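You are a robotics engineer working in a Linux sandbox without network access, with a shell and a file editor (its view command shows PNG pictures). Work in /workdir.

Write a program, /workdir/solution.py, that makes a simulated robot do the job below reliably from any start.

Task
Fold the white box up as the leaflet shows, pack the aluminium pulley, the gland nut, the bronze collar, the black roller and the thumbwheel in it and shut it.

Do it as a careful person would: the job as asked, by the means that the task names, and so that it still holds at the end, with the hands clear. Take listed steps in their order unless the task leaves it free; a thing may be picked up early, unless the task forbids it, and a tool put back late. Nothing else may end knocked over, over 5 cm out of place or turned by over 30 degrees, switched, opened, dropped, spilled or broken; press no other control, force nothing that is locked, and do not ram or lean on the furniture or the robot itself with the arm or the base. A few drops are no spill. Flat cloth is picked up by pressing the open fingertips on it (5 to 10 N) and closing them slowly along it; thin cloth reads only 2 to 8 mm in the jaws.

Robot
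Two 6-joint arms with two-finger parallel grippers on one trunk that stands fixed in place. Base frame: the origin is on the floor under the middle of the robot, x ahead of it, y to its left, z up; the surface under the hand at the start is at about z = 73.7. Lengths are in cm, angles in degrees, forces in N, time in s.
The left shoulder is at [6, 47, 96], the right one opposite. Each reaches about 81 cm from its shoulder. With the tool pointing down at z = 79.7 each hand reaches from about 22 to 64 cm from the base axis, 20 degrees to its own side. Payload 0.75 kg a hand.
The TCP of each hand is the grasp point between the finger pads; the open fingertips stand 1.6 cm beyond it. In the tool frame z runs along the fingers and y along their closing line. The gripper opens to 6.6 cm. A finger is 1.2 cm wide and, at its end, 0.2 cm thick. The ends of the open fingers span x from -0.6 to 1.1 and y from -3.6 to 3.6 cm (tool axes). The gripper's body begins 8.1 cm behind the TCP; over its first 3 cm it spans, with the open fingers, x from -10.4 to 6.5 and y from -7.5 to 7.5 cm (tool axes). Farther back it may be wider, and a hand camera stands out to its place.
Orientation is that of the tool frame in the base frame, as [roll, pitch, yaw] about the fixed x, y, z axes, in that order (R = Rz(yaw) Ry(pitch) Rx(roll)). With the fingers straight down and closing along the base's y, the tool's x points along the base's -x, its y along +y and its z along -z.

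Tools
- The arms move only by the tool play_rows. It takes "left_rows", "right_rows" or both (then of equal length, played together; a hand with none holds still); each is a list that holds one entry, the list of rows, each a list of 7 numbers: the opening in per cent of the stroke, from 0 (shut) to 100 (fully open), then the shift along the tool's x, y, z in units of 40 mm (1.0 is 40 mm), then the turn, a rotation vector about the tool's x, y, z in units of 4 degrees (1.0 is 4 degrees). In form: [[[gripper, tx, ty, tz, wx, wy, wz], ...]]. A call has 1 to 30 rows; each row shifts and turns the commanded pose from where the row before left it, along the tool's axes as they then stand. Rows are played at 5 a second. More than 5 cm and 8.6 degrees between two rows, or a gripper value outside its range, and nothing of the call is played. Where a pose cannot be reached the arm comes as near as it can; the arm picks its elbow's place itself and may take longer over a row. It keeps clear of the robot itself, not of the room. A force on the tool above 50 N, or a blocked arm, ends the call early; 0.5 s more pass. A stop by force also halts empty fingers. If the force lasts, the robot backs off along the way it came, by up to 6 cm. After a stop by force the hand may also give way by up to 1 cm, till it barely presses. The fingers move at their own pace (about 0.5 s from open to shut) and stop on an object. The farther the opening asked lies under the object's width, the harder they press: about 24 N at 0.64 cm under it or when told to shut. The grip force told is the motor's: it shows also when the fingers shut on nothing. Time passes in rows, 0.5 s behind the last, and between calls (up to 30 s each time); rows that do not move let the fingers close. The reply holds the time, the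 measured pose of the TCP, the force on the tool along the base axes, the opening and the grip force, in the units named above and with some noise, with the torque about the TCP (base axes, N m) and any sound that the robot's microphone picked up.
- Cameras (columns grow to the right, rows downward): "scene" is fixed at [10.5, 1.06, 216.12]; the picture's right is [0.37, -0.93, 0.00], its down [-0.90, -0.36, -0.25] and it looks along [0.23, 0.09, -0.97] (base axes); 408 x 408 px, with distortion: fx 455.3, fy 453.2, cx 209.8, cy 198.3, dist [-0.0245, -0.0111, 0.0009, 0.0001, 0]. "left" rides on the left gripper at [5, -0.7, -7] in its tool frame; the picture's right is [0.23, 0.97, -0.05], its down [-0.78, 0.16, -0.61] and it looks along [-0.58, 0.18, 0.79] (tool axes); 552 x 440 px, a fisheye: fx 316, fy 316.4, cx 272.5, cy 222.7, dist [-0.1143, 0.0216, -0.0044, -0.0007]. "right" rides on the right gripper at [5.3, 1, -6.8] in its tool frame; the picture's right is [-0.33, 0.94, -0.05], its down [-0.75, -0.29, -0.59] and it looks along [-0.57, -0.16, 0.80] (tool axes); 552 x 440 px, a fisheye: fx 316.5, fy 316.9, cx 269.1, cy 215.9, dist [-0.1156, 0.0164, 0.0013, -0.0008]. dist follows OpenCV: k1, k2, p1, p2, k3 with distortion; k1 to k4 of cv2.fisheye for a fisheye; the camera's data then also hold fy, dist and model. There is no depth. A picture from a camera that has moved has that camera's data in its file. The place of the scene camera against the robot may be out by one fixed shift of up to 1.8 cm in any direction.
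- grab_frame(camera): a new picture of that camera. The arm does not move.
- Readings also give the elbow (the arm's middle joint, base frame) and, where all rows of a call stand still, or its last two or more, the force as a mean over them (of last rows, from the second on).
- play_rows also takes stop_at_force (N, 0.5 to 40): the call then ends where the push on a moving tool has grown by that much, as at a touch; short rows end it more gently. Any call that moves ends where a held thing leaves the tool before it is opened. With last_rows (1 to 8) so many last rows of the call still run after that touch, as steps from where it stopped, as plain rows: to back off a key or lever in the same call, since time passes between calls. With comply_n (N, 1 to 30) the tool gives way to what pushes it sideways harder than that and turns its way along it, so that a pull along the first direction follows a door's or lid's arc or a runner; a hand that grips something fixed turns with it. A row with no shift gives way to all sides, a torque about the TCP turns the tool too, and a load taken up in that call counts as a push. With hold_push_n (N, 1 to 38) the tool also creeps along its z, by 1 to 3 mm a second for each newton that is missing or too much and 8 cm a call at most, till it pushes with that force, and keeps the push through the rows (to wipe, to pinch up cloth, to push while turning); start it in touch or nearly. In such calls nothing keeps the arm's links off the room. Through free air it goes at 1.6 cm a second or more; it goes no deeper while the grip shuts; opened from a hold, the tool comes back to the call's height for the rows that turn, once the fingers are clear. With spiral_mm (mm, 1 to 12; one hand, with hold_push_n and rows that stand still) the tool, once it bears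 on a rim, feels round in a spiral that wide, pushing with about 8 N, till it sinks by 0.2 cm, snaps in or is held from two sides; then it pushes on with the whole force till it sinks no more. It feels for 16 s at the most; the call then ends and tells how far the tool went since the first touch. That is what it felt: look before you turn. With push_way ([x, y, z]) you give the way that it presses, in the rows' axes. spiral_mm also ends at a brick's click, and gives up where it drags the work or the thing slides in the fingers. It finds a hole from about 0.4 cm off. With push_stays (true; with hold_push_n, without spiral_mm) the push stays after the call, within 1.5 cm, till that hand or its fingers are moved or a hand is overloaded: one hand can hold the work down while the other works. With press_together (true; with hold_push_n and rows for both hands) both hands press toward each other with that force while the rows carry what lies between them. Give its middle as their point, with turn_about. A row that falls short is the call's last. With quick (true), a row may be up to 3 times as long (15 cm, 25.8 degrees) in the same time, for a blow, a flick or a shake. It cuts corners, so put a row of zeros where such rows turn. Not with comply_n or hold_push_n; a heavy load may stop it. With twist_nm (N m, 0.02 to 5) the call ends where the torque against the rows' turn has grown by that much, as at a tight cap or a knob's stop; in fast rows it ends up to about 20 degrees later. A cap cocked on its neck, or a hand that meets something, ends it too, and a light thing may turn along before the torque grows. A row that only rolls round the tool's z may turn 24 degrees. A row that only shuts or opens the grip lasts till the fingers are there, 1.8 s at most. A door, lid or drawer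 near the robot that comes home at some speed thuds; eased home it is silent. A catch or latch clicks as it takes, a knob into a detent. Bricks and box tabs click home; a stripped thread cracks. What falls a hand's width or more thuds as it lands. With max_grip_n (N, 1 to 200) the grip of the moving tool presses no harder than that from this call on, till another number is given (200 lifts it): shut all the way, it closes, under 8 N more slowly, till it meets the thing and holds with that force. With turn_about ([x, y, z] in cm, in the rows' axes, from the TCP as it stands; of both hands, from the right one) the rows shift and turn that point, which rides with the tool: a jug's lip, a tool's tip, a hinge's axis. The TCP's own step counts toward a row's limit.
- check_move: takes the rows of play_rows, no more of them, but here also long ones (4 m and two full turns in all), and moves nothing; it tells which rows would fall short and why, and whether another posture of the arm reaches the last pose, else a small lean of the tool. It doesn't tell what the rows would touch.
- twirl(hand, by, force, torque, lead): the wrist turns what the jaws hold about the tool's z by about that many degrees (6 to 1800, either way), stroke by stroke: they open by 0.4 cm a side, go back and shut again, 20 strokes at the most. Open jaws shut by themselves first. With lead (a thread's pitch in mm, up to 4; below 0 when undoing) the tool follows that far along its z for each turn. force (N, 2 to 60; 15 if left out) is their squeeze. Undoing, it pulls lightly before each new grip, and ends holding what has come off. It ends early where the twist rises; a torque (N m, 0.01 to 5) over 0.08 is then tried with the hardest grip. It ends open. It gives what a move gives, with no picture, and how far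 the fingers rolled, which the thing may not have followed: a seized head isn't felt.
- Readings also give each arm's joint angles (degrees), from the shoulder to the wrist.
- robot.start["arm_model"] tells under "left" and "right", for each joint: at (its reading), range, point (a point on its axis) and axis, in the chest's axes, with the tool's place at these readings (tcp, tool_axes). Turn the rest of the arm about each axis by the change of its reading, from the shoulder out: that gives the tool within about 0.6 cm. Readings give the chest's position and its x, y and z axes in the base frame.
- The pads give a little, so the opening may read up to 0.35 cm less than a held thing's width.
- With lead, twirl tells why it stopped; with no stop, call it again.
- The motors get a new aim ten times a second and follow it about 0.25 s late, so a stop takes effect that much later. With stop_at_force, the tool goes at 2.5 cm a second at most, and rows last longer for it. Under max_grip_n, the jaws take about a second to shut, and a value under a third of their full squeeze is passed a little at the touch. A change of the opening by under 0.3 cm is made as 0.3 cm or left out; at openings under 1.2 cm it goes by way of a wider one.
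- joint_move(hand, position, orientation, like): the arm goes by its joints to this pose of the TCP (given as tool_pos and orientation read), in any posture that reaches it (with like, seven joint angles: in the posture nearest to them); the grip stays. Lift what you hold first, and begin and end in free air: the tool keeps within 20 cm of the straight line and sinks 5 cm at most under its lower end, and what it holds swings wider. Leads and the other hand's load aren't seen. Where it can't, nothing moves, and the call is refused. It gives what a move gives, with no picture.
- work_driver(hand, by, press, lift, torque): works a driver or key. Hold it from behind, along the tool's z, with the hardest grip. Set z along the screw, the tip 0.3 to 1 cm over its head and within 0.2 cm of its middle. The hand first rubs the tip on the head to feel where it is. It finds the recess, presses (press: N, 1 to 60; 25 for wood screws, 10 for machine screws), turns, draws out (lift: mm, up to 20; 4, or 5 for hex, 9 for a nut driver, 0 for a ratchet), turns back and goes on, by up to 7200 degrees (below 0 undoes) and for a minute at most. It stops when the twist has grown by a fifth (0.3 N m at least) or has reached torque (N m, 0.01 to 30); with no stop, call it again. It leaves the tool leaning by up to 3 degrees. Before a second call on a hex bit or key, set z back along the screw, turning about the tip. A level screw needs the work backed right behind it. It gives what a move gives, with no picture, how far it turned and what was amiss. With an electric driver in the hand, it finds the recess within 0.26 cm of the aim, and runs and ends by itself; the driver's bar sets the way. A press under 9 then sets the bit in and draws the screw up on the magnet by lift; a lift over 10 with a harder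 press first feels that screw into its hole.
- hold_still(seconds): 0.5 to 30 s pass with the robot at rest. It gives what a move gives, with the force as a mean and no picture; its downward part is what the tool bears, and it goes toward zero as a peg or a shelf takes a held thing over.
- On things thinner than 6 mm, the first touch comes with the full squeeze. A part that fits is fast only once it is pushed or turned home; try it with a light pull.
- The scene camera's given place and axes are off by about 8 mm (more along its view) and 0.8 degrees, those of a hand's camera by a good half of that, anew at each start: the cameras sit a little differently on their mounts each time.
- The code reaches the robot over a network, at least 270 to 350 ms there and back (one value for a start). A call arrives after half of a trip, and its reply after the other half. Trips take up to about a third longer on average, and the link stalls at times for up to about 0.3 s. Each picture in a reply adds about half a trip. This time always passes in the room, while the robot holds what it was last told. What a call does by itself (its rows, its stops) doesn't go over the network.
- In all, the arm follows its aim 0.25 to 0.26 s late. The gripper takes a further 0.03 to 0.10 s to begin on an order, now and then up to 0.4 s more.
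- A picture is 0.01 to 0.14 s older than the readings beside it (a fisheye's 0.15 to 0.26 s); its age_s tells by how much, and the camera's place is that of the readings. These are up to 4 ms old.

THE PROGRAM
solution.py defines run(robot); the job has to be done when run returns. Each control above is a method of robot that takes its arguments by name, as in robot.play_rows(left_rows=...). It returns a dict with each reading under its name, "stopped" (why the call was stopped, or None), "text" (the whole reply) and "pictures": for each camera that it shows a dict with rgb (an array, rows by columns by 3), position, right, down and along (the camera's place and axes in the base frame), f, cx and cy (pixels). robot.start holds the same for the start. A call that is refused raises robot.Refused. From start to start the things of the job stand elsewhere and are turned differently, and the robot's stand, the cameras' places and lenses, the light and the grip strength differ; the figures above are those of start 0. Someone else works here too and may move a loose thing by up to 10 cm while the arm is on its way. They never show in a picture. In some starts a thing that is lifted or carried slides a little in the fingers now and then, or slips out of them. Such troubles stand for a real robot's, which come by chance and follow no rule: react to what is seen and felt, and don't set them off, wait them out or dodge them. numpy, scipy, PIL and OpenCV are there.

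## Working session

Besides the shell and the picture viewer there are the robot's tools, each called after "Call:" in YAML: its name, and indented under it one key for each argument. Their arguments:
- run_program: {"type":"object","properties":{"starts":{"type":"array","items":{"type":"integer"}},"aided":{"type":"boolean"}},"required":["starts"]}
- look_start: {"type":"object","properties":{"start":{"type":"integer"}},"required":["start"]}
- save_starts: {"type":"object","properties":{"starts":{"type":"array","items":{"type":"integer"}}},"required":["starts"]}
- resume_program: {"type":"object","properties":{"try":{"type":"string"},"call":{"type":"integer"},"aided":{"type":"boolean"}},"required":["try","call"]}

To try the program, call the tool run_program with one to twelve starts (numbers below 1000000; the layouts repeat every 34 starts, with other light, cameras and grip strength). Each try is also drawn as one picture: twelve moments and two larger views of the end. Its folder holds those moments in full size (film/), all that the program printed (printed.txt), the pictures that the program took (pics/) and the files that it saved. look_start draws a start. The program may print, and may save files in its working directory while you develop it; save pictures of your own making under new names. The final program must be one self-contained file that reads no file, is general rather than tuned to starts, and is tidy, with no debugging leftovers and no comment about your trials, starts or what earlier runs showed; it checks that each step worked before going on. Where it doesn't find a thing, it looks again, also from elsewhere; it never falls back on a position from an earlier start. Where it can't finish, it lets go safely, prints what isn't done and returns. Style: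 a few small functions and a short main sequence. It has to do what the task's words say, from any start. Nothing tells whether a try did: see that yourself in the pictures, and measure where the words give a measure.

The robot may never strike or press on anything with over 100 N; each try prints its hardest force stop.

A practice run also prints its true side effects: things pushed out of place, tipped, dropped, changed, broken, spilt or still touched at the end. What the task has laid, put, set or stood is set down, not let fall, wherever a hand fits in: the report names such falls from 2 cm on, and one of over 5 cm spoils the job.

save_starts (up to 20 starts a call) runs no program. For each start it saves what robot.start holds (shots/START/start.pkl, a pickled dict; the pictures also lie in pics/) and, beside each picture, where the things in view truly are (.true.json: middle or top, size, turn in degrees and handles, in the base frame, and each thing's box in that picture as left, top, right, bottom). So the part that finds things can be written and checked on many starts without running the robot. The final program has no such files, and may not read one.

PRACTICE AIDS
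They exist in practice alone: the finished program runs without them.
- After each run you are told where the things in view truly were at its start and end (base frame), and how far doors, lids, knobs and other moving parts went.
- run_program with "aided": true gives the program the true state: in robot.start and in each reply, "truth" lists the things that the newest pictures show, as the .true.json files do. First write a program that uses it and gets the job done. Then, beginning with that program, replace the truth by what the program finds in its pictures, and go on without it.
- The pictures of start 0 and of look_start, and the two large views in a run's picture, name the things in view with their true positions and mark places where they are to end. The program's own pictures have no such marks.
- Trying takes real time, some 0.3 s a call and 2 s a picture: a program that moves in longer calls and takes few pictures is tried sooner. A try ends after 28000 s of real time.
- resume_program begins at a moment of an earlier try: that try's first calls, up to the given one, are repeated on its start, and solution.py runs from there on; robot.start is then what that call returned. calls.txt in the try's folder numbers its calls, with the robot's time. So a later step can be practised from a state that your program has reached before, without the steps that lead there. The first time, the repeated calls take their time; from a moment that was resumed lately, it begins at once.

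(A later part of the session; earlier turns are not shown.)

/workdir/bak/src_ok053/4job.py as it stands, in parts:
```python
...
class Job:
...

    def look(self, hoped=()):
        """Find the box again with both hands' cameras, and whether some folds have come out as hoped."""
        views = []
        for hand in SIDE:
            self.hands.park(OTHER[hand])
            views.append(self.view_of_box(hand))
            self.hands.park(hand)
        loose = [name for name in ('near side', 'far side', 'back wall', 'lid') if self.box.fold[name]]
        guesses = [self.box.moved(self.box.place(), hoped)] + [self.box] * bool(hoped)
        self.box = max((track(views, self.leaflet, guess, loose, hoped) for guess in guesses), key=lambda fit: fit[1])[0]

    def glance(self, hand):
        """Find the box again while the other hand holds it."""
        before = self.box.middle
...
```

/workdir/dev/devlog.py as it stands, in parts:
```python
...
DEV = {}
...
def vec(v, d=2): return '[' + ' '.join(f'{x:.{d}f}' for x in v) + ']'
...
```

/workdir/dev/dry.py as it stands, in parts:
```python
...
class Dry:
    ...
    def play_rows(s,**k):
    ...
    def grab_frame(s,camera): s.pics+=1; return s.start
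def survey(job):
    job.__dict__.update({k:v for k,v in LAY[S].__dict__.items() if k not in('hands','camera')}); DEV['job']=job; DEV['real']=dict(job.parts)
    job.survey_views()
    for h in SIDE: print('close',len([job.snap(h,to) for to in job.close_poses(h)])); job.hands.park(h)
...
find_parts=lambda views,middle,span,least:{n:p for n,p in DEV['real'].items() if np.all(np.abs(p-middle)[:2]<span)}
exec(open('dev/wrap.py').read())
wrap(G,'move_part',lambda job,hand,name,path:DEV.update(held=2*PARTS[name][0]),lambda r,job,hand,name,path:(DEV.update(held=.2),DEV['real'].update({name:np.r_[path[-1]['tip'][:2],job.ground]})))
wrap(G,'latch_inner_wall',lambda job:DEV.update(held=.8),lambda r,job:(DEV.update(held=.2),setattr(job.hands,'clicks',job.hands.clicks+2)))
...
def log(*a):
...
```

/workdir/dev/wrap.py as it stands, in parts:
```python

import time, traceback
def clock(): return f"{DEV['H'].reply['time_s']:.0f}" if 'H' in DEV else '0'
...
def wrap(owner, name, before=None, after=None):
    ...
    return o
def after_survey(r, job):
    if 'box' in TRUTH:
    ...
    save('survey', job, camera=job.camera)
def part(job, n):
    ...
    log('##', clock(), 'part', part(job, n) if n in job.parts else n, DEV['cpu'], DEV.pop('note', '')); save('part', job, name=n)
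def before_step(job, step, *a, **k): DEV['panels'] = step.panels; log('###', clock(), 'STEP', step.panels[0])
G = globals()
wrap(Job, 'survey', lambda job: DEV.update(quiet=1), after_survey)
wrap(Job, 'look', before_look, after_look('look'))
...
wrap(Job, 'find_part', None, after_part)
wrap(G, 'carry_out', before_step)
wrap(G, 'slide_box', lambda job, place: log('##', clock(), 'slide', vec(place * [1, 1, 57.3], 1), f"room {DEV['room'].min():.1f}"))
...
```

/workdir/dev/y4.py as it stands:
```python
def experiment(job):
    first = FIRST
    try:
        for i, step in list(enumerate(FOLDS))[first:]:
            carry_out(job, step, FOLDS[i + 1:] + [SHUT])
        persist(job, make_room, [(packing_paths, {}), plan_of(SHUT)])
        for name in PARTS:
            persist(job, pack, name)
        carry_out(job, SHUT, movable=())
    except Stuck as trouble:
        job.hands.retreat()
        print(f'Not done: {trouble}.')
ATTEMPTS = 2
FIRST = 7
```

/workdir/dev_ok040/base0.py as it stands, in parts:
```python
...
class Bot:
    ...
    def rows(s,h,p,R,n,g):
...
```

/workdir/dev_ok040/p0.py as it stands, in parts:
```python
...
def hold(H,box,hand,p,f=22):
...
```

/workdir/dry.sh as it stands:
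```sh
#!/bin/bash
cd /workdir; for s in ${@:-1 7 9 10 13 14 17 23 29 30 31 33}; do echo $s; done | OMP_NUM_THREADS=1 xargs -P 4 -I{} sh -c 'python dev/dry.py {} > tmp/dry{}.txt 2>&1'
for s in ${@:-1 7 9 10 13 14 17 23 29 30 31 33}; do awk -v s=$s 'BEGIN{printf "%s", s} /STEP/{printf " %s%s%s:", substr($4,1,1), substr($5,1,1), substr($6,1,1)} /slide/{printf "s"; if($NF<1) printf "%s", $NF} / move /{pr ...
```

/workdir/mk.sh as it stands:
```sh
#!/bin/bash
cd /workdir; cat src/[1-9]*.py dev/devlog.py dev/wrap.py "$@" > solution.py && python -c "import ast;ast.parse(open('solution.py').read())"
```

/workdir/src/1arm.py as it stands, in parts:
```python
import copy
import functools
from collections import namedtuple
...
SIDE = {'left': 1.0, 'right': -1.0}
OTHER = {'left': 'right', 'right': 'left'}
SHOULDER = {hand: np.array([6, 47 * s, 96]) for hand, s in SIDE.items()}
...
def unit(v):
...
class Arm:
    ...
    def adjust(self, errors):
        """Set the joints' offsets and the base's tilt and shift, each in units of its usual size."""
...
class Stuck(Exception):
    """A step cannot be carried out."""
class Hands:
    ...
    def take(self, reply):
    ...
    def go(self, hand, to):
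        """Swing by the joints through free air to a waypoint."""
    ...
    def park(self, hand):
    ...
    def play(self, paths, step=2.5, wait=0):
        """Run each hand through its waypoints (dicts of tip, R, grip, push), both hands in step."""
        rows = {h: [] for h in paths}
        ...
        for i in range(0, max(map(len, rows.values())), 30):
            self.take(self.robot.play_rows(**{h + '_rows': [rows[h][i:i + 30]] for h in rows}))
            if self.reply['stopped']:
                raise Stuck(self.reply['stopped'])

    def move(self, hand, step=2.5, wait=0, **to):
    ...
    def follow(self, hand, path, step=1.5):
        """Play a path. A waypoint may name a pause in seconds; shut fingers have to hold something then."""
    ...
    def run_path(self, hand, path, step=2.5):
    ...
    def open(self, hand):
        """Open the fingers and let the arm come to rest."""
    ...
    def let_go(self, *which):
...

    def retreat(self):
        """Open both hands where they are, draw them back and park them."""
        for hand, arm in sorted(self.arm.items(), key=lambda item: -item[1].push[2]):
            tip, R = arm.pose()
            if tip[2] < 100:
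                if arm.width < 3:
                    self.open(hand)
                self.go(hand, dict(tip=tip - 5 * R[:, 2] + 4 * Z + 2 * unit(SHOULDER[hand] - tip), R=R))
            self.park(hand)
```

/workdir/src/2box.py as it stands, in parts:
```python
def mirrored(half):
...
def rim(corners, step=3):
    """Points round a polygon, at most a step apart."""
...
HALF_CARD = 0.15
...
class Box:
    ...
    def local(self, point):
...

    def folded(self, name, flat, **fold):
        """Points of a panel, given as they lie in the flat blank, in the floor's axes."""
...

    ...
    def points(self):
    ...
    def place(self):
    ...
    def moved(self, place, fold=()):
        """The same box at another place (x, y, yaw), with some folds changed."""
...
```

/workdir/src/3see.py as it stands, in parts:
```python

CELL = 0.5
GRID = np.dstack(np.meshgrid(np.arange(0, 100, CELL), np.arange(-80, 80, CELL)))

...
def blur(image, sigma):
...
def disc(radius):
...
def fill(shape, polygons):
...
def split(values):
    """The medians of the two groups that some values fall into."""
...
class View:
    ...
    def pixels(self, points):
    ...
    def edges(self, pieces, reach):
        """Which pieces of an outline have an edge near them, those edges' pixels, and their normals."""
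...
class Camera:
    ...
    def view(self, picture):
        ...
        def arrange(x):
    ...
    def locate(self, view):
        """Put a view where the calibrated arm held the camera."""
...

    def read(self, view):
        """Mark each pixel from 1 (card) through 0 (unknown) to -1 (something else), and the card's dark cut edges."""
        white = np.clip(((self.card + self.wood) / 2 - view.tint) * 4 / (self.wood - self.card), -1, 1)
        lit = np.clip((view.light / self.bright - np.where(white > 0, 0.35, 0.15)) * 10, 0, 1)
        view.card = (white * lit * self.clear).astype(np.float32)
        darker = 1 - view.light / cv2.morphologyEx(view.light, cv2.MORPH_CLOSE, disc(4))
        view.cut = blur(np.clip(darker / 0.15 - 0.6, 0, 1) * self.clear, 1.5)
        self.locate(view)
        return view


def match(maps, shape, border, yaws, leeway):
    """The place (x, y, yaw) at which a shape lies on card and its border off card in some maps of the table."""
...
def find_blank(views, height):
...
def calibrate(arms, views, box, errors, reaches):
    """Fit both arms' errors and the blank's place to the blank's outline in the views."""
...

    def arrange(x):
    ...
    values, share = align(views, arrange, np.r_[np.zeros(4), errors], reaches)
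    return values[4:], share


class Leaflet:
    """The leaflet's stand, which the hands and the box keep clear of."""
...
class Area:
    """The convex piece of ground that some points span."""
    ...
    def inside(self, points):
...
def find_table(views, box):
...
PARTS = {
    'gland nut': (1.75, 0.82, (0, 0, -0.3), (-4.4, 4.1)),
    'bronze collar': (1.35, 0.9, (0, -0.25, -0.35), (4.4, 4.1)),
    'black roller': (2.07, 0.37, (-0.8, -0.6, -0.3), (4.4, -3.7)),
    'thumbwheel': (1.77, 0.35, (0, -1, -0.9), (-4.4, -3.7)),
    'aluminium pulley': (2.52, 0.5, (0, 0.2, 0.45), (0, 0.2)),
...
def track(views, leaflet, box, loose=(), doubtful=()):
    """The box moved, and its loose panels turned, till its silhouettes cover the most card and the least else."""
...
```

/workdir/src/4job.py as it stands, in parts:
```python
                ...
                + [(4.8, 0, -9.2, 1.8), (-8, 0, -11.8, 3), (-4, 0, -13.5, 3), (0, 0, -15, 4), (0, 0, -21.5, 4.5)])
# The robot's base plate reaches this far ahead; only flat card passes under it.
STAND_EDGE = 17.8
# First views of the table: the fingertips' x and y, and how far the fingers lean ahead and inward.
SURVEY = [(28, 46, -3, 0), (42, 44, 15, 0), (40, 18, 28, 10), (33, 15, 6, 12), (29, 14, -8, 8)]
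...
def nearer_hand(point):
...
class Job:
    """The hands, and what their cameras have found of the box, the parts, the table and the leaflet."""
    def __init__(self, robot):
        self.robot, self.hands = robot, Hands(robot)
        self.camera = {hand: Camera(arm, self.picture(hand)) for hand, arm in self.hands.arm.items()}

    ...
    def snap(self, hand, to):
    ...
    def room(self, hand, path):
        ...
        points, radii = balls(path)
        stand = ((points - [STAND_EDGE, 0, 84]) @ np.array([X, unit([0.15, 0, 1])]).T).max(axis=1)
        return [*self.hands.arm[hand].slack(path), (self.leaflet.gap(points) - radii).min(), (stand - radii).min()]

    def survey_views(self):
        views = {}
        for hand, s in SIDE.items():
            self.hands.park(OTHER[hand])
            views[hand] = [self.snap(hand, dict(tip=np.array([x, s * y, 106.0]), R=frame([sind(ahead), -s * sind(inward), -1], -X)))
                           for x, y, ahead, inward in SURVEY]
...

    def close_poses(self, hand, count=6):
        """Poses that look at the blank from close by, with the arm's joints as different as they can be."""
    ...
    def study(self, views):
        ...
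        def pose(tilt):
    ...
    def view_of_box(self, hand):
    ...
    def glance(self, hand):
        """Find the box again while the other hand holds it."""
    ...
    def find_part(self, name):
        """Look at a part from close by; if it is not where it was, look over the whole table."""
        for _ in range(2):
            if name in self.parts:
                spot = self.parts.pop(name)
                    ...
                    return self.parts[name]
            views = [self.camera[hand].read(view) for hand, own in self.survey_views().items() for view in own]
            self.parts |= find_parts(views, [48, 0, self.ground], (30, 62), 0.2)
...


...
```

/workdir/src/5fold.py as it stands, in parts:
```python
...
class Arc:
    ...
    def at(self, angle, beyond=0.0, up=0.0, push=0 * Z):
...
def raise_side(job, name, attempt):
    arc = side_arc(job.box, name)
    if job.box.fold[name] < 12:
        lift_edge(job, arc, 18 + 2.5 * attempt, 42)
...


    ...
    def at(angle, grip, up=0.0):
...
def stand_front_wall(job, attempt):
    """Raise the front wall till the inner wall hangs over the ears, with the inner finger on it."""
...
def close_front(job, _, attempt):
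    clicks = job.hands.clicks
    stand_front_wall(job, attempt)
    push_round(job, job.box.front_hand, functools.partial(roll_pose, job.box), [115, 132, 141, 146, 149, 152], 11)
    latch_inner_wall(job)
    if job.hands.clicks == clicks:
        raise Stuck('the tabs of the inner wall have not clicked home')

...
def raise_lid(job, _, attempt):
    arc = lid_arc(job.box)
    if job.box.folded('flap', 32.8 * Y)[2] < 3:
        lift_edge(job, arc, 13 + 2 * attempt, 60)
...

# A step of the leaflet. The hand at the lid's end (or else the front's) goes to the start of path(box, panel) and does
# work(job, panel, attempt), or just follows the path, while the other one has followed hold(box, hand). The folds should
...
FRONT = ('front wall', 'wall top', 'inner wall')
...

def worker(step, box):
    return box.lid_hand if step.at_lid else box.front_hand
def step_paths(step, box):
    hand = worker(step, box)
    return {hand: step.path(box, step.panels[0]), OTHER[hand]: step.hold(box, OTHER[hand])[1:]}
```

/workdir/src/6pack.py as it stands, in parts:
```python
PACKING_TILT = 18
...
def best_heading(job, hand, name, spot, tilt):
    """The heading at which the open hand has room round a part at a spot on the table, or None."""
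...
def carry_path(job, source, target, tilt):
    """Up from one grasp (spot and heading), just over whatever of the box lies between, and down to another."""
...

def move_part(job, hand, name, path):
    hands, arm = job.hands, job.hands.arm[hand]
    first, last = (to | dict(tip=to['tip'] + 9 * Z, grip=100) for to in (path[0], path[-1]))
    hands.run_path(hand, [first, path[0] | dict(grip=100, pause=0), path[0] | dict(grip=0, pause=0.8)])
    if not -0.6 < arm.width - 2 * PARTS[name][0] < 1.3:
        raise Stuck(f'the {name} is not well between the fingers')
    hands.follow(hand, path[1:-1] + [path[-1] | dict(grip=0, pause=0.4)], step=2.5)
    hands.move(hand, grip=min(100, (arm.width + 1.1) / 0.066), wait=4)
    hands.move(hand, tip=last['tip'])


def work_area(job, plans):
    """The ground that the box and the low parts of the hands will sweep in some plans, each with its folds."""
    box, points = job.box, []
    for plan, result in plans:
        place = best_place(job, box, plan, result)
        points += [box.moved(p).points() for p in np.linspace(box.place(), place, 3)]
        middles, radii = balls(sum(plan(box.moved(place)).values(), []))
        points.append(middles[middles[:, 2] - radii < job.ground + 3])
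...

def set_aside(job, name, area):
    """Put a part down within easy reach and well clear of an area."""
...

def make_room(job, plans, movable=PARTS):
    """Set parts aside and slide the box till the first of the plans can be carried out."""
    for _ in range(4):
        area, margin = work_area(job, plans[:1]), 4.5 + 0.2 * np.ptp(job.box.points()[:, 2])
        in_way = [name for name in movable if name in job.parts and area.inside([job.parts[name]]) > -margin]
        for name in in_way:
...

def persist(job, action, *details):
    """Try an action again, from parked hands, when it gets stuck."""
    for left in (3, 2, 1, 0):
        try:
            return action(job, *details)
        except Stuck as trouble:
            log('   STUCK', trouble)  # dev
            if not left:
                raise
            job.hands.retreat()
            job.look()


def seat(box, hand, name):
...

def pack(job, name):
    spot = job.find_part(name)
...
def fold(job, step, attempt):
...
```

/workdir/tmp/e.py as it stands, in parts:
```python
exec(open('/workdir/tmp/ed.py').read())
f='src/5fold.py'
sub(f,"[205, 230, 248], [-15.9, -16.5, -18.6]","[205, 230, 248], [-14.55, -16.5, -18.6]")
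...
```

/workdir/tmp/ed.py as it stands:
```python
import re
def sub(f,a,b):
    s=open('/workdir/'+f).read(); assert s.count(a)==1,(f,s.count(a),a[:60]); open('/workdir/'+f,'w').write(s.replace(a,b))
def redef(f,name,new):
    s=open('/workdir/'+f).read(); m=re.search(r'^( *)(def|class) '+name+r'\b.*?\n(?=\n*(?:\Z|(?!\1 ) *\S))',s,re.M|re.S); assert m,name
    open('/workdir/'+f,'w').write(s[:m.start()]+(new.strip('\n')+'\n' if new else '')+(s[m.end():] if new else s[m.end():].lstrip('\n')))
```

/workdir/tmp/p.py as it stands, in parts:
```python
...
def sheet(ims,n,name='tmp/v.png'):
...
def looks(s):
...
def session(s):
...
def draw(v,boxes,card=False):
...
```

```bash
cd /workdir && cat > tmp/q5.py <<'EOF'
exec(open('/workdir/tmp/p.py').read())
ims=[]
for a in sys.argv[1:]:
    s,i=a.split('/'); job,L=session(s); l=L[int(i)]
    for card in (0,1):
      for v in l['views']:
        c=v.pixels(l['true'].at([0,3,0])).astype(int); im=draw(v,[l['true']]*card,card); im=np.pad(im,((160,160),(160,160),(0,0)))
        ims.append(im[c[1]+30:c[1]+290,c[0]:c[0]+320])
sheet(ims,4)
EOF
python tmp/q5.py 044:3/9 044:3/30 044:14/21 044:4/35
```

```text
(no output)
```

View /workdir/tmp/v.png

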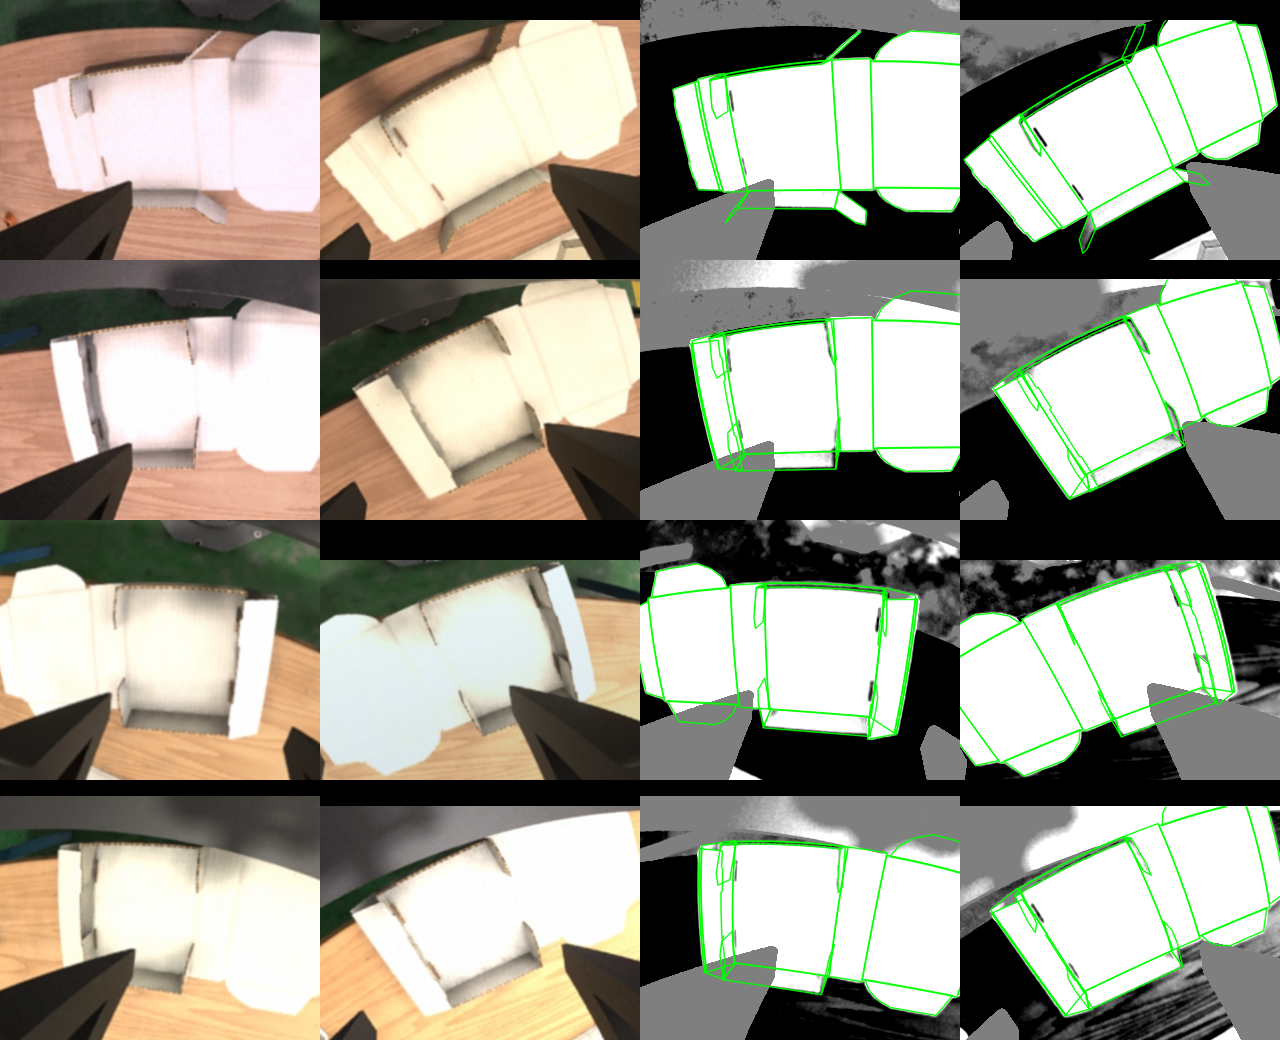

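```bash
cd /workdir && cat > tmp/e1.py <<'EOF'
from ed import *
f='src/3see.py'
sub(f,"CELL = 0.5\n","""# The robot's base plate reaches this far ahead and this high; only flat card passes under it.
STAND_EDGE, STAND_TOP = 17.8, 84
STAND = rim([(x, y, STAND_TOP - 1) for y, x in mirrored([(65, -30), (65, STAND_EDGE + 0.5)])])
CELL = 0.5
""")
redef(f,'read','''
    def read(self, view):
        """Mark each pixel from 1 (card) through 0 (unknown) to -1 (something else), and the card's dark cut edges."""
        self.locate(view)
        clear = self.clear * (1 - fill(self.clear.shape, [view.pixels(STAND)]))
        white = np.clip(((self.card + self.wood) / 2 - view.tint) * 4 / (self.wood - self.card), -1, 1)
        lit = np.clip((view.light / self.bright - np.where(white > 0, 0.35, 0.15)) * 10, 0, 1)
        view.card = (white * lit * clear).astype(np.float32)
        darker = 1 - view.light / cv2.morphologyEx(view.light, cv2.MORPH_CLOSE, disc(4))
        view.cut = blur(np.clip(darker / 0.15 - 0.6, 0, 1) * clear, 1.5)
        return view
''')
f='src/4job.py'
sub(f,"# The robot's base plate reaches this far ahead; only flat card passes under it.\nSTAND_EDGE = 17.8\n","")
sub(f,"[STAND_EDGE, 0, 84]","[STAND_EDGE, 0, STAND_TOP]")
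redef(f,'look','''
    def look(self, hoped=()):
        """Find the box again with both hands' cameras, and how far some folds have come that were hoped for."""
        views = []
        for hand in SIDE:
            self.hands.park(OTHER[hand])
            views.append(self.view_of_box(hand))
            self.hands.park(hand)
        loose = [name for name in ('back wall', 'lid') if self.box.fold[name]]
        guesses = [{name: share * hoped[name] for name in hoped} for share in (1, 0.6, 0.3) if hoped] + [{}]
        fits = [track(views, self.leaflet, self.box.moved(self.box.place(), guess), loose, hoped) for guess in guesses]
        self.box = max(fits, key=lambda fit: fit[1])[0]
''')
EOF
cd tmp && python e1.py && cd .. && cat > tmp/q6.py <<'EOF'
exec(open('/workdir/tmp/p.py').read())
rng=np.random.default_rng(0); E=[]
for s in sys.argv[2:]:
    job,L=session(s)
    class H: park=staticmethod(lambda *a:0)
    job.hands=H
    for i,l in enumerate(L):
        if l['kind']=='part': continue
        T=l['true']; a=rng.uniform(0,7); r=float(sys.argv[1]) if l['kind']=='look' else .5
        nominal={n:v if n in FRONT or 'ear' in n and v<60 else 0 if abs(v)<2 else 90 if 'side' in n and v>70 else v for n,v in T.fold.items()}
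        V=list(l['views']); job.view_of_box=lambda h:V.pop(0); job.box=T.moved(T.place()+[r*np.cos(a),r*np.sin(a),rng.uniform(-.04,.04)*r],{n:v*(abs(v)>2) for n,v in nominal.items()})
        try: job.look() if l['kind']=='look' else job.glance(0)
        except Stuck: pass
        e=(job.box.place()-T.place())*[1,1,57.3]; E.append(e)
        if np.any(np.abs(e)>[.45,.45,1.2]): print(s,i,l['kind'],vec(e,1))
print(len(E),np.median(np.abs(E),0),np.percentile(np.abs(E),95,0))
EOF
R=$(ls -d runs/044_* | sed 's/runs.044_start/044:/'); export OMP_NUM_THREADS=1; python tmp/q6.py 10 $R > tmp/a.txt 2>&1 & python tmp/q6.py 1 $R > tmp/b.txt 2>&1; wait; cat tmp/a.txt; echo; cat tmp/b.txt
```

```text
044:1 28 look [0.4 -0.0 1.4]
290 [0.08 0.06 0.19] [0.26 0.17 0.55]

044:1 20 look [0.8 0.1 2.0]
044:1 21 look [0.4 -0.1 1.5]
290 [0.07 0.06 0.18] [0.27 0.17 0.61]
```

```bash
cd /workdir && cat > tmp/e1.py <<'EOF'
from ed import *
f='src/1arm.py'
sub(f,"import copy\n","import contextlib\nimport copy\n")
sub(f,"""            self.take(self.robot.play_rows(**{h + '_rows': [rows[h][i:i + 30]] for h in rows}))
""","""            self.take(self.robot.play_rows(**{h + '_rows': [rows[h][i:i + 30]] for h in rows}))
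""")
redef(f,'retreat','''
    def retreat(self):
        """Open both hands where they are, draw them back and park them."""
        for hand, arm in sorted(self.arm.items(), key=lambda item: -item[1].push[2]):
            tip, R = arm.pose()
            if tip[2] < 100:
                if arm.width < 3:
                    self.open(hand)
                for way in (4 * Z + 2 * unit(SHOULDER[hand] - tip) - 5 * R[:, 2], 8 * Z, 8 * Z + 4 * unit(tip - SHOULDER[hand])):
                    with contextlib.suppress(Stuck):
                        self.go(hand, dict(tip=tip + way, R=R))
                        break
            with contextlib.suppress(Stuck):
                self.park(hand)
''')
f='src/4job.py'
sub(f,"    def survey_views(self):\n","    def survey_views(self, shift=0):\n")
sub(f,"np.array([x, s * y, 106.0])","np.array([x, s * (y + shift), 106.0])")
redef(f,'survey','''
    def survey(self, attempt):
        """Find everything on the table, and calibrate the arms against the flat blank."""
        taken, arms = self.survey_views(2 * attempt), self.hands.arm.values()
        views = self.study(taken)
        self.box = find_blank(views, 74)
        errors = calibrate(arms, views, self.box, np.zeros(22), (40, 30, 20, 12, 6, 3))
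        self.leaflet = Leaflet(views, self.box)
        for hand in SIDE:
            taken[hand] = taken[hand] + [self.snap(hand, to) for to in self.close_poses(hand)]
            self.hands.park(hand)
        calibrate(arms, self.study(taken), self.box, errors, (30, 15, 8, 4, 3, 3))
        self.leaflet, self.table = Leaflet(views, self.box), find_table(views, self.box)
        self.ground = self.box.middle[2] - HALF_CARD
        self.parts = find_parts(views, [48, 0, self.ground], (30, 62), 0.2)
''')
sub(f,"        for _ in range(2):\n            if name in self.parts:","        for shift in (0, 5, 10):\n            if name in self.parts:")
sub(f,"self.survey_views().items()","self.survey_views(shift).items()")
f='src/3see.py'
sub(f,"""    return values[4:], share
""","""    log('   share', share, np.sum([e[0].sum() for e in DEV['miss'][1]]))  # dev
    if share < 0.8:
        arrange(0 * values)
        raise Stuck('the flat box is not to be seen')
    return values[4:]
""")
f='src/5fold.py'
sub(f,"    if job.box.fold[name] < 12:","    if job.box.fold[name] < 35:")
sub(f,"32.8 * Y)[2] < 3:","32.8 * Y)[2] < 6:")
sub(f,"""    clicks = job.hands.clicks
    stand_front_wall(job, attempt)
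""","""    clicks = job.hands.clicks
    if clicks and job.box.fold['front wall'] > 78:
        return
    stand_front_wall(job, attempt)
""")
s=open('/workdir/'+f).read(); a=s.index("# A step of the leaflet."); b=s.index("def worker(")
s=s[:a]+'''# A step of the leaflet. The hand at the lid's end (or else the front's) goes to the start of path(box, name) and does
# work(job, name, attempt), or just follows the path, while the other one has followed hold(box, hand). The folds then
# come to rest as in result.
Step = namedtuple('Step', 'name at_lid hold path work result')


def pressing(x, y):
    return functools.partial(hold_path, spot=(x, y))


FRONT = ('front wall', 'wall top', 'inner wall')
FOLDS = [
    *[Step(f'{end} side', False, pressing(x, -2.5), side_path, raise_side,
           {f'{end} side': 90, f'{end} front ear': -40, f'{end} back ear': -40}) for end, x in (('far', -5), ('near', 5))],
    *[Step(ear, 'back' in ear, pressing(0, -16 if 'back' in ear else 16), ear_path, None, {ear: 85})
      for ear in ('near front ear', 'near back ear', 'far back ear', 'far front ear')],
    Step('front wall', False, pressing(0, 5), front_path, close_front, dict.fromkeys(FRONT, 90)),
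    Step('back wall', True, pressing(0, -2.5), lid_path, raise_lid, {'back wall': 35, 'lid': 22}),
    *[Step(wing, True, pressing(0, -2.5), wing_path, None, {wing: 90}) for wing in ('far wing', 'near wing')],
    Step('flap', True, pressing(0, -2.5), flap_path, None, {'flap': 75}),
]
SHUT = Step('lid', True, stop_path, sweep_path, shut_lid, {'back wall': 89, 'lid': 92})


'''+s[b:]; open('/workdir/'+f,'w').write(s)
f='src/6pack.py'
redef(f,'move_part','''
def move_part(job, hand, name, path):
    """Carry a part along a path; if the hand is stopped on the way, it goes back with the part."""
    hands, arm = job.hands, job.hands.arm[hand]
    first, last = (to | dict(tip=to['tip'] + 9 * Z, grip=100) for to in (path[0], path[-1]))
    hands.run_path(hand, [first, path[0] | dict(grip=100, pause=0), path[0] | dict(grip=0, pause=0.8)])
    try:
        if not -0.6 < arm.width - 2 * PARTS[name][0] < 1.3:
            raise Stuck(f'the {name} is not well between the fingers')
        hands.follow(hand, path[1:-1] + [path[-1] | dict(grip=0, pause=0.4)], step=2.5)
    except Stuck:
        if arm.width > 1:
            hands.run_path(hand, path[cdist([arm.pose()[0]], [to['tip'] for to in path[:-2]]).argmin()::-1])
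            hands.open(hand)
        raise
    hands.move(hand, grip=min(100, (arm.width + 1.1) / 0.066), wait=4)
    hands.move(hand, tip=last['tip'])
''')
sub(f,"def set_aside(job, name, area):","def set_aside(job, _, name, area):")
sub(f,"def make_room(job, plans, movable=PARTS):\n    \"\"\"Set parts aside and slide the box till the first of the plans can be carried out.\"\"\"\n",
"def make_room(job, attempt, plans):\n    \"\"\"Set parts aside and slide the box till the first of the plans can be carried out.\"\"\"\n    if attempt:\n        job.look(plans[0][1])\n")
sub(f,"[name for name in movable if name in job.parts and area.inside([job.parts[name]]) > -margin]","[name for name, spot in job.parts.items() if name not in job.done and area.inside([spot]) > -margin]")
redef(f,'persist','''
def persist(job, action, *details):
    """Try action(job, attempt, ...) again, from parked hands, when it gets stuck."""
    for attempt in range(ATTEMPTS):
        try:
            return action(job, attempt, *details)
        except (Stuck, job.robot.Refused):
            log('   STUCK', sys.exc_info()[1])  # dev
            job.hands.retreat()
            if attempt == ATTEMPTS - 1:
                raise
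''')
s=open('/workdir/'+f).read(); a=s.index("def pack(job, name):")
s=s[:a]+'''def pack(job, attempt, name):
    if attempt:
        job.look()
    spot = job.find_part(name)
    if best_heading(job, nearer_hand(spot), name, spot, PACKING_TILT) is None:
        if job.box.holds(spot):
            return job.done.add(name)
        set_aside(job, attempt, name, Area(job.box.points()))
        spot = job.find_part(name)
    hand = nearer_hand(spot)
    heading = best_heading(job, hand, name, spot, PACKING_TILT)
    if heading is None:
        raise Stuck(f'the {name} cannot be taken where it lies')
    target = seat(job.box, hand, name)
    path = carry_path(job, (spot, heading), target, PACKING_TILT)
    move_part(job, hand, name, path)
    job.parts[name] = target[0]
    job.hands.play({hand: [path[-3]]})
    job.hands.park(hand)
    job.look()
    if not job.box.holds(target[0]):
        raise Stuck(f'the box has moved away from the {name}')
    job.done.add(name)


def plan_of(step):
    return functools.partial(step_paths, step), step.result


def fold(job, attempt, step, *later):
    """Do a step of the leaflet. It gets stuck unless the fingers feel the card come along."""
    hands, hand = job.hands, worker(step, job.box)
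    make_room(job, attempt, [plan_of(s) for s in (step, *later)])
    hands.run_path(OTHER[hand], step.hold(job.box, OTHER[hand]))
    job.glance(hand)
    hands.go(hand, step.path(job.box, step.name)[0])
    if step.work:
        step.work(job, step.name, attempt)
    else:
        hands.follow(hand, step.path(job.box, step.name))
    hands.park(hand)
    hands.let_go(OTHER[hand])
    job.box.fold |= step.result
    job.look(step.result if step is SHUT else ())
    if step is SHUT and sum(job.box.fold[name] for name in step.result) < 168:
        raise Stuck('the lid does not stay shut')
    job.done.add(step.name)


def run(robot):
    job, steps = Job(robot), FOLDS + [SHUT]
    try:
        persist(job, Job.survey)
        for i in range(len(FOLDS)):
            persist(job, fold, *steps[i:])
        persist(job, make_room, [(packing_paths, {}), plan_of(SHUT)])
        for name in PARTS:
            persist(job, pack, name)
        persist(job, fold, SHUT)
    except (Stuck, robot.Refused) as trouble:
        left = [name for name in (*(step.name for step in FOLDS), *PARTS, SHUT.name) if name not in job.done]
        print(f'Stopped because {trouble}. Not folded, packed or shut: {", ".join(left)}.')
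'''; open('/workdir/'+f,'w').write(s)
sub('src/4job.py',"        self.robot, self.hands = robot, Hands(robot)\n","        self.robot, self.hands, self.done = robot, Hands(robot), set()\n")
sub('src/2box.py',"    def folded(self","    def holds(self, point):\n        return np.all(np.abs(self.local(point)[:2]) < [9.5, 7.2])\n\n    def folded(self")
f='dev/wrap.py'
sub(f,"import time, traceback","import sys, time, traceback")
sub(f,"def before_step(job, step, *a, **k): DEV['panels'] = step.panels; log('###', clock(), 'STEP', step.panels[0])","def before_step(job, attempt, step, *a):\n    DEV['panels'] = [n for n in step.result if 'ear' not in n or 'ear' in step.name]\n    if not attempt: log('###', clock(), 'STEP', step.name)")
sub(f,"wrap(G, 'carry_out', before_step)","wrap(G, 'fold', before_step)\nwrap(G, 'pack', lambda job, attempt, name: attempt or log('###', clock(), 'STEP', name.split()[-1].upper()))")
sub(f,"def after_survey(r, job):","def after_survey(r, job, *a):")
sub(f,"lambda job: DEV.update(quiet=1)","lambda job, *a: DEV.update(quiet=1)")
sub('dev/dry.py',"def survey(job):","def survey(job,*a):")
open('/workdir/dev/y4.py','w').write('''def experiment(job):
    steps = FOLDS + [SHUT]
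    for i in range(FIRST, len(FOLDS)):
        persist(job, fold, *steps[i:])
        if i == LAST_STEP: return
    if FIRST < 12:
        persist(job, make_room, [(packing_paths, {}), plan_of(SHUT)])
        for name in PARTS:
            persist(job, pack, name)
    job.done |= set(PARTS)
    persist(job, fold, SHUT)
ATTEMPTS = 2
FIRST, LAST_STEP = 7, 99
''')
EOF
cd tmp && python e1.py && cd .. && ./dry.sh 1 14 33 30 | cut -c1-300; python - <<'EOF'
exec(open('/workdir/tmp/p.py').read())
for s in (0,1,2,3,4,5,12,14,16,27,30,33):
    try: l=looks(f'044:{s}')[0]
    except Exception as e: continue
    pics=list(l['pics']); job=Job.__new__(Job); job.camera=l['camera']
    class H: arm={h:c.arm for h,c in job.camera.items()}; park=staticmethod(lambda *a:0)
    job.hands=H
    for a in H.arm.values(): a.adjust(np.zeros(11))
    P={h:[p for g,p in pics if g==h][1:] for h in SIDE}
    job.snap=lambda h,to: job.camera[h].view(P[h].pop(0)); job.close_poses=lambda h:[0]*len(P[h])
    o=[]; log=lambda *a:o.append(f'{a[1]:.2f} {a[2]}')
    job.survey(0); print(s,o,vec(job.box.middle-l['state']['box'].middle),len(job.parts))
EOF
```

```text
1 fs:( Traceback (most recent call last):)(eError: 'Step' object has no attribute 'panels')(eError: 'Step' object has no attribute 'panels') 87
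14 fs:( Traceback (most recent call last):)(eError: 'Step' object has no attribute 'panels')(eError: 'Step' object has no attribute 'panels') 87
33 fs:( Traceback (most recent call last):)(eError: 'Step' object has no attribute 'panels')(eError: 'Step' object has no attribute 'panels') 87
30 fs:( Traceback (most recent call last):)(eError: 'Step' object has no attribute 'panels')(eError: 'Step' object has no attribute 'panels') 87
0 ['0.99 1977', '0.96 4774'] [0.00 -0.00 -0.00] 5
1 ['0.99 1853', '0.97 4638'] [0.00 -0.00 0.00] 5
3 ['0.99 2372', '0.89 5237'] [0.00 0.00 -0.00] 5
4 ['0.99 2102', '0.97 5129'] [-0.00 -0.00 0.00] 5
5 ['0.99 1772', '0.95 4163'] [0.00 -0.00 -0.00] 5
12 ['0.99 2211', '0.98 5244'] [0.00 -0.00 0.00] 5
14 ['0.99 1994', '0.96 4655'] [-0.00 0.00 0.00] 5
16 ['0.99 2076', '0.94 4844'] [0.00 -0.00 0.00] 5
27 ['0.99 2055', '0.96 4685'] [-0.00 -0.00 0.00] 5
30 ['0.99 2159', '0.93 5242'] [0.00 0.00 0.00] 5
33 ['0.99 1955', '0.90 4703'] [-0.00 -0.00 0.00] 5
```

```bash
cd /workdir && sed -i 's/step.path(box, step.panels\[0\])/step.path(box, step.name)/' src/5fold.py && sed -i 's/if share < 0.8:/if share < 0.75:/' src/3see.py && ./dry.sh 14 33 | cut -c1-300; echo "ATTEMPTS = 3" > tmp/att.py; ./mk.sh tmp/att.py
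```

```text
14 fs:s ns:ms nfe: nbe: fbe:s ffe:ms fw: bw:s0.9 fw: nw: f:s0.6 N:m C:m R:m T:mm P:m l:s 1156
33 fs:mm ns:mms nfe: nbe: fbe:s ffe:s fw: bw:s fw: nw: f: N:mm C:m R:m T:m P:m l: 1137
```

Call:
run_program:
  starts: [100,101,102,103,104,105,106,107,108,109,110,111]
  aided: true

```text
start 100: the program ran to its end; ended at 932 s after 475 calls; force stops 0; side effects: none; picture: runs/054_start100/film.png
truly, at the start (base frame, cm): white box middle [44.4, 8.6, 74.2], turned 16.0 degrees; aluminium pulley middle [42.2, -21.2, 74.9], turned -144.0 degrees; white box inside top [44.3, 8.8, 74.3], turned 16.0 degrees; gland nut middle [60.3, 32.2, 74.9], turned -13.0 degrees; bronze collar middle [27.7, -11.3, 75.0], turned -39.0 degrees; black roller middle [40.8, 47.7, 74.9], turned 113.0 degrees; thumbwheel middle [56.1, -10.6, 74.9], turned 125.0 degrees; white box back wall middle [41.5, 19.0, 74.2], turned to -0.0 degrees (shut 90.0, open 0.0); white box lid middle [38.8, 28.8, 74.2], turned to -0.0 degrees (shut 90.0, open 0.0); white box left back ear middle [29.3, 15.5, 74.2], turned to 0.0 degrees (shut 90.0, open 0.0); white box left lid wing middle [27.4, 26.0, 74.2], turned to 0.0 degrees (shut 90.0, open 0.0); white box left side middle [32.1, 5.2, 74.2], turned to 0.0 degrees (shut 90.0, open 0.0); white box right back ear middle [53.7, 22.3, 74.2], turned to 0.0 degrees (shut 90.0, open 0.0); white box left front ear middle [35.0, -5.1, 74.2], turned to -0.0 degrees (shut 90.0, open 0.0); white box right lid wing middle [49.9, 32.2, 74.2], turned to 0.0 degrees (shut 90.0, open 0.0); white box lid flap middle [36.2, 38.2, 74.2], turned to 0.0 degrees (shut 90.0, open 0.0)
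truly, at the end (base frame, cm): white box middle [35.8, 2.0, 74.2], turned -15.0 degrees; aluminium pulley middle [43.0, -31.1, 74.9], turned -156.0 degrees; white box inside top [35.8, 2.2, 74.3], turned -15.0 degrees; gland nut middle [65.7, 43.1, 74.9], turned -1.0 degrees; bronze collar middle [26.9, -32.9, 75.0], turned -19.0 degrees; black roller middle [40.8, 47.7, 74.9], turned 113.0 degrees; thumbwheel middle [59.2, -25.2, 74.9], turned 111.0 degrees; white box left lid wing middle [29.9, 25.5, 74.2], turned to 0.3 degrees (shut 90.0, open 0.0); white box lid flap middle [43.6, 31.7, 74.2], turned to 0.0 degrees (shut 90.0, open 0.0); white box lid middle [41.1, 22.2, 74.2], turned to -0.0 degrees (shut 90.0, open 0.0); white box left back ear middle [30.8, 12.3, 76.7], turned to 71.4 degrees (shut 90.0, open 0.0); white box inner wall middle [31.6, -13.9, 74.3], turned to 0.6 degrees (shut 90.0, open 0.0)
truly, parts that move: white box back wall turns from 90 (shut) to 0 (open) degrees: -0 at the start, -1.8 to 1 on the way, 0 at the end; white box lid turns from 90 (shut) to 0 (open) degrees: -0 at the start, -0 to 1.4 on the way, -0 at the end; white box left back ear turns from 90 (shut) to 0 (open) degrees: 0 at the start, -75.6 to 162 on the way, 71.4 at the end; white box left lid wing turns from 90 (shut) to 0 (open) degrees: 0 at the start, 0 to 0.3 on the way, 0.3 at the end; white box left side turns from 90 (shut) to 0 (open) degrees: 0 at the start, 0 to 160.2 on the way, 90.5 at the end; white box right back ear turns from 90 (shut) to 0 (open) degrees: 0 at the start, -29.8 to 157.3 on the way, 84.3 at the end; white box left front ear turns from 90 (shut) to 0 (open) degrees: -0 at the start, -75.6 to 160.4 on the way, 85.1 at the end; white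 box right lid wing turns from 90 (shut) to 0 (open) degrees: 0 at the start, 0 to 0.1 on the way, 0.1 at the end
Stopped because the front wall has not come up. Not folded, packed or shut: front wall, back wall, far wing, near wing, flap, gland nut, bronze collar, black roller, thumbwheel, aluminium pulley, lid.

start 101: the program ran to its end; ended at 838 s after 405 calls; force stops 1, the hardest at 61 N; side effects: none; picture: runs/054_start101/film.png
truly, at the start (base frame, cm): white box middle [36.2, -4.0, 73.9], turned -14.0 degrees; aluminium pulley middle [41.4, 38.1, 74.6], turned 138.0 degrees; white box inside top [36.2, -3.8, 74.0], turned -14.0 degrees; gland nut middle [23.5, 44.4, 74.6], turned 172.0 degrees; bronze collar middle [31.3, -27.0, 74.7], turned -46.0 degrees; black roller middle [54.8, -20.8, 74.6], turned -105.0 degrees; thumbwheel middle [45.8, -26.6, 74.6], turned 16.0 degrees; white box front wall middle [33.6, -14.4, 73.9], turned to -0.0 degrees (shut 90.0, open 0.0); white box wall top middle [32.9, -17.2, 73.9], turned to -0.0 degrees (shut 90.0, open 0.0); white box inner wall middle [32.2, -20.0, 73.9], turned to -0.0 degrees (shut 90.0, open 0.0); white box left front ear middle [21.3, -11.3, 73.9], turned to -0.0 degrees (shut 90.0, open 0.0); white box right front ear middle [45.9, -17.5, 73.9], turned to -0.0 degrees (shut 90.0, open 0.0); white box left side middle [23.9, -0.9, 73.9], turned to 0.0 degrees (shut 90.0, open 0.0); white box right side middle [48.5, -7.1, 73.9], turned to 0.0 degrees (shut 90.0, open 0.0); white box back wall middle [38.8, 6.4, 73.9], turned to -0.0 degrees (shut 90.0, open 0.0); white box left back ear middle [26.5, 9.4, 73.9], turned to 0.0 degrees (shut 90.0, open 0.0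)
truly, at the end (base frame, cm): white box middle [34.7, 0.7, 73.9], turned -5.0 degrees; aluminium pulley middle [52.0, 48.2, 74.6], turned -176.0 degrees; white box inside top [34.7, 0.9, 74.0], turned -5.0 degrees; gland nut middle [23.5, 44.4, 74.6], turned 172.0 degrees; bronze collar middle [28.1, -36.1, 74.7], turned -59.0 degrees; black roller middle [58.3, -31.9, 74.6], turned -118.0 degrees; thumbwheel middle [50.2, -34.1, 74.6], turned 5.0 degrees; white box lid flap middle [37.4, 31.3, 73.9], turned to 0.0 degrees (shut 90.0, open 0.0); white box left lid wing middle [25.0, 22.9, 73.9], turned to 0.1 degrees (shut 90.0, open 0.0); white box lid middle [36.6, 21.5, 73.9], turned to 0.0 degrees (shut 90.0, open 0.0); white box wall top middle [33.7, -10.5, 78.2], turned to 53.0 degrees (shut 90.0, open 0.0); white box right lid wing middle [48.2, 20.8, 73.9], turned to 0.2 degrees (shut 90.0, open 0.0); white box inner wall middle [34.0, -7.9, 79.0], turned to 65.2 degrees (shut 90.0, open 0.0)
truly, parts that move: white box front wall turns from 90 (shut) to 0 (open) degrees: -0 at the start, -1.5 to 91.4 on the way, 52 at the end; white box wall top turns from 90 (shut) to 0 (open) degrees: -0 at the start, -0.2 to 97.8 on the way, 53 at the end; white box inner wall turns from 90 (shut) to 0 (open) degrees: -0 at the start, -0 to 110.9 on the way, 65.2 at the end; white box left front ear turns from 90 (shut) to 0 (open) degrees: -0 at the start, -74.9 to 160.4 on the way, 85.9 at the end; white box right front ear turns from 90 (shut) to 0 (open) degrees: -0 at the start, -76.5 to 155.8 on the way, 87.1 at the end; white box left side turns from 90 (shut) to 0 (open) degrees: 0 at the start, 0 to 160.2 on the way, 88.1 at the end; white box right side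 turns from 90 (shut) to 0 (open) degrees: 0 at the start, 0 to 160.6 on the way, 89.7 at the end; white box back wall turns from 90 (shut) to 0 (open) degrees: -0 at the start, -1.3 to 0.3 on the way, -0 at the end
Stopped because the tabs of the inner wall have not clicked home. Not folded, packed or shut: front wall, back wall, far wing, near wing, flap, gland nut, bronze collar, black roller, thumbwheel, aluminium pulley, lid.

start 102: the program ran to its end; ended at 803 s after 399 calls; force stops 0; side effects: none; picture: runs/054_start102/film.png
truly, at the start (base frame, cm): white box middle [41.6, 4.1, 73.8], turned 7.0 degrees; aluminium pulley middle [50.1, -24.2, 74.6], turned -140.0 degrees; white box inside top [41.6, 4.3, 74.0], turned 7.0 degrees; gland nut middle [44.2, -33.2, 74.6], turned 104.0 degrees; bronze collar middle [39.8, 51.4, 74.7], turned -133.0 degrees; black roller middle [59.6, -29.4, 74.6], turned 151.0 degrees; thumbwheel middle [25.9, 40.6, 74.5], turned 42.0 degrees; white box lid middle [39.0, 24.9, 73.8], turned to 0.0 degrees (shut 90.0, open 0.0); white box back wall middle [40.3, 14.8, 73.8], turned to -0.0 degrees (shut 90.0, open 0.0); white box left lid wing middle [27.4, 23.8, 73.8], turned to 0.0 degrees (shut 90.0, open 0.0); white box left back ear middle [27.7, 13.1, 73.8], turned to 0.0 degrees (shut 90.0, open 0.0); white box lid flap middle [37.8, 34.6, 73.8], turned to 0.0 degrees (shut 90.0, open 0.0); white box right lid wing middle [50.6, 26.7, 73.8], turned to 0.0 degrees (shut 90.0, open 0.0); white box left front ear middle [30.4, -8.1, 73.8], turned to -0.0 degrees (shut 90.0, open 0.0); white box right back ear middle [52.9, 16.3, 73.8], turned to 0.0 degrees (shut 90.0, open 0.0); white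 box inner wall middle [43.7, -12.2, 73.8], turned to -0.0 degrees (shut 90.0, open 0.0)
truly, at the end (base frame, cm): white box middle [34.1, 1.6, 73.8], turned -7.0 degrees; aluminium pulley middle [50.1, -24.2, 74.6], turned -140.0 degrees; white box inside top [34.1, 1.8, 74.0], turned -7.0 degrees; gland nut middle [44.2, -33.2, 74.6], turned 104.0 degrees; bronze collar middle [39.8, 51.4, 74.7], turned -133.0 degrees; black roller middle [59.6, -29.4, 74.6], turned 151.0 degrees; thumbwheel middle [27.5, 56.1, 74.5], turned 127.0 degrees; white box lid flap middle [36.5, 22.3, 92.0], turned to 0.6 degrees (shut 90.0, open 0.0); white box left lid wing middle [24.4, 19.1, 83.8], turned to 0.1 degrees (shut 90.0, open 0.0); white box lid middle [36.0, 17.6, 83.5], turned to 23.9 degrees (shut 90.0, open 0.0); white box right lid wing middle [47.6, 16.3, 83.9], turned to 1.3 degrees (shut 90.0, open 0.0); white box left back ear middle [27.8, 10.5, 76.4], turned to 86.0 degrees (shut 90.0, open 0.0); white box back wall middle [35.3, 11.8, 75.4], turned to 36.6 degrees (shut 90.0, open 0.0)
truly, parts that move: white box lid turns from 90 (shut) to 0 (open) degrees: 0 at the start, -0.1 to 55.2 on the way, 23.9 at the end; white box back wall turns from 90 (shut) to 0 (open) degrees: -0 at the start, -1.1 to 36.7 on the way, 36.6 at the end; white box left lid wing turns from 90 (shut) to 0 (open) degrees: 0 at the start, 0 to 0.1 on the way, 0.1 at the end; white box left back ear turns from 90 (shut) to 0 (open) degrees: 0 at the start, -75.6 to 160.4 on the way, 86 at the end; white box lid flap turns from 90 (shut) to 0 (open) degrees: 0 at the start, -1.7 to 7.1 on the way, 0.6 at the end; white box right lid wing turns from 90 (shut) to 0 (open) degrees: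 0 at the start, 0 to 1.3 on the way, 1.3 at the end; white box left front ear turns from 90 (shut) to 0 (open) degrees: -0 at the start, -75.7 to 160.1 on the way, 89.6 at the end; white box right back ear turns from 90 (shut) to 0 (open) degrees: 0 at the start, -76 to 157 on the way, 85.6 at the end
le "solution.py", line 1493, in g
    t = time.process_time(); r = f(*a, **k); DEV['cpu'] = f'cpu{time.process_time() - t:.1f}'
                                 ~^^^^^^^^^
  File "solution.py", line 948, in slide_box
    way = max(zip(*map(grips, boxes)), key=lambda way: (np.sum(rooms(way) > 0), rooms(way)[-1]))
              ~~~^^^^^^^^^^^^^^^^^^^^
  File "solution.py", line 937, in grips
    hands = [box.front_hand] + [box.lid_hand] * (box.fold['lid'] < 5)
                               ~~~~~~~~~~~~~~~^~~~~~~~~~~~~~~~~~~~~~~
TypeError: can't multiply sequence by non-int of type 'numpy.bool'

start 103: the program ran to its end; ended at 792 s after 383 calls; force stops 0; side effects: none; picture: runs/054_start103/film.png
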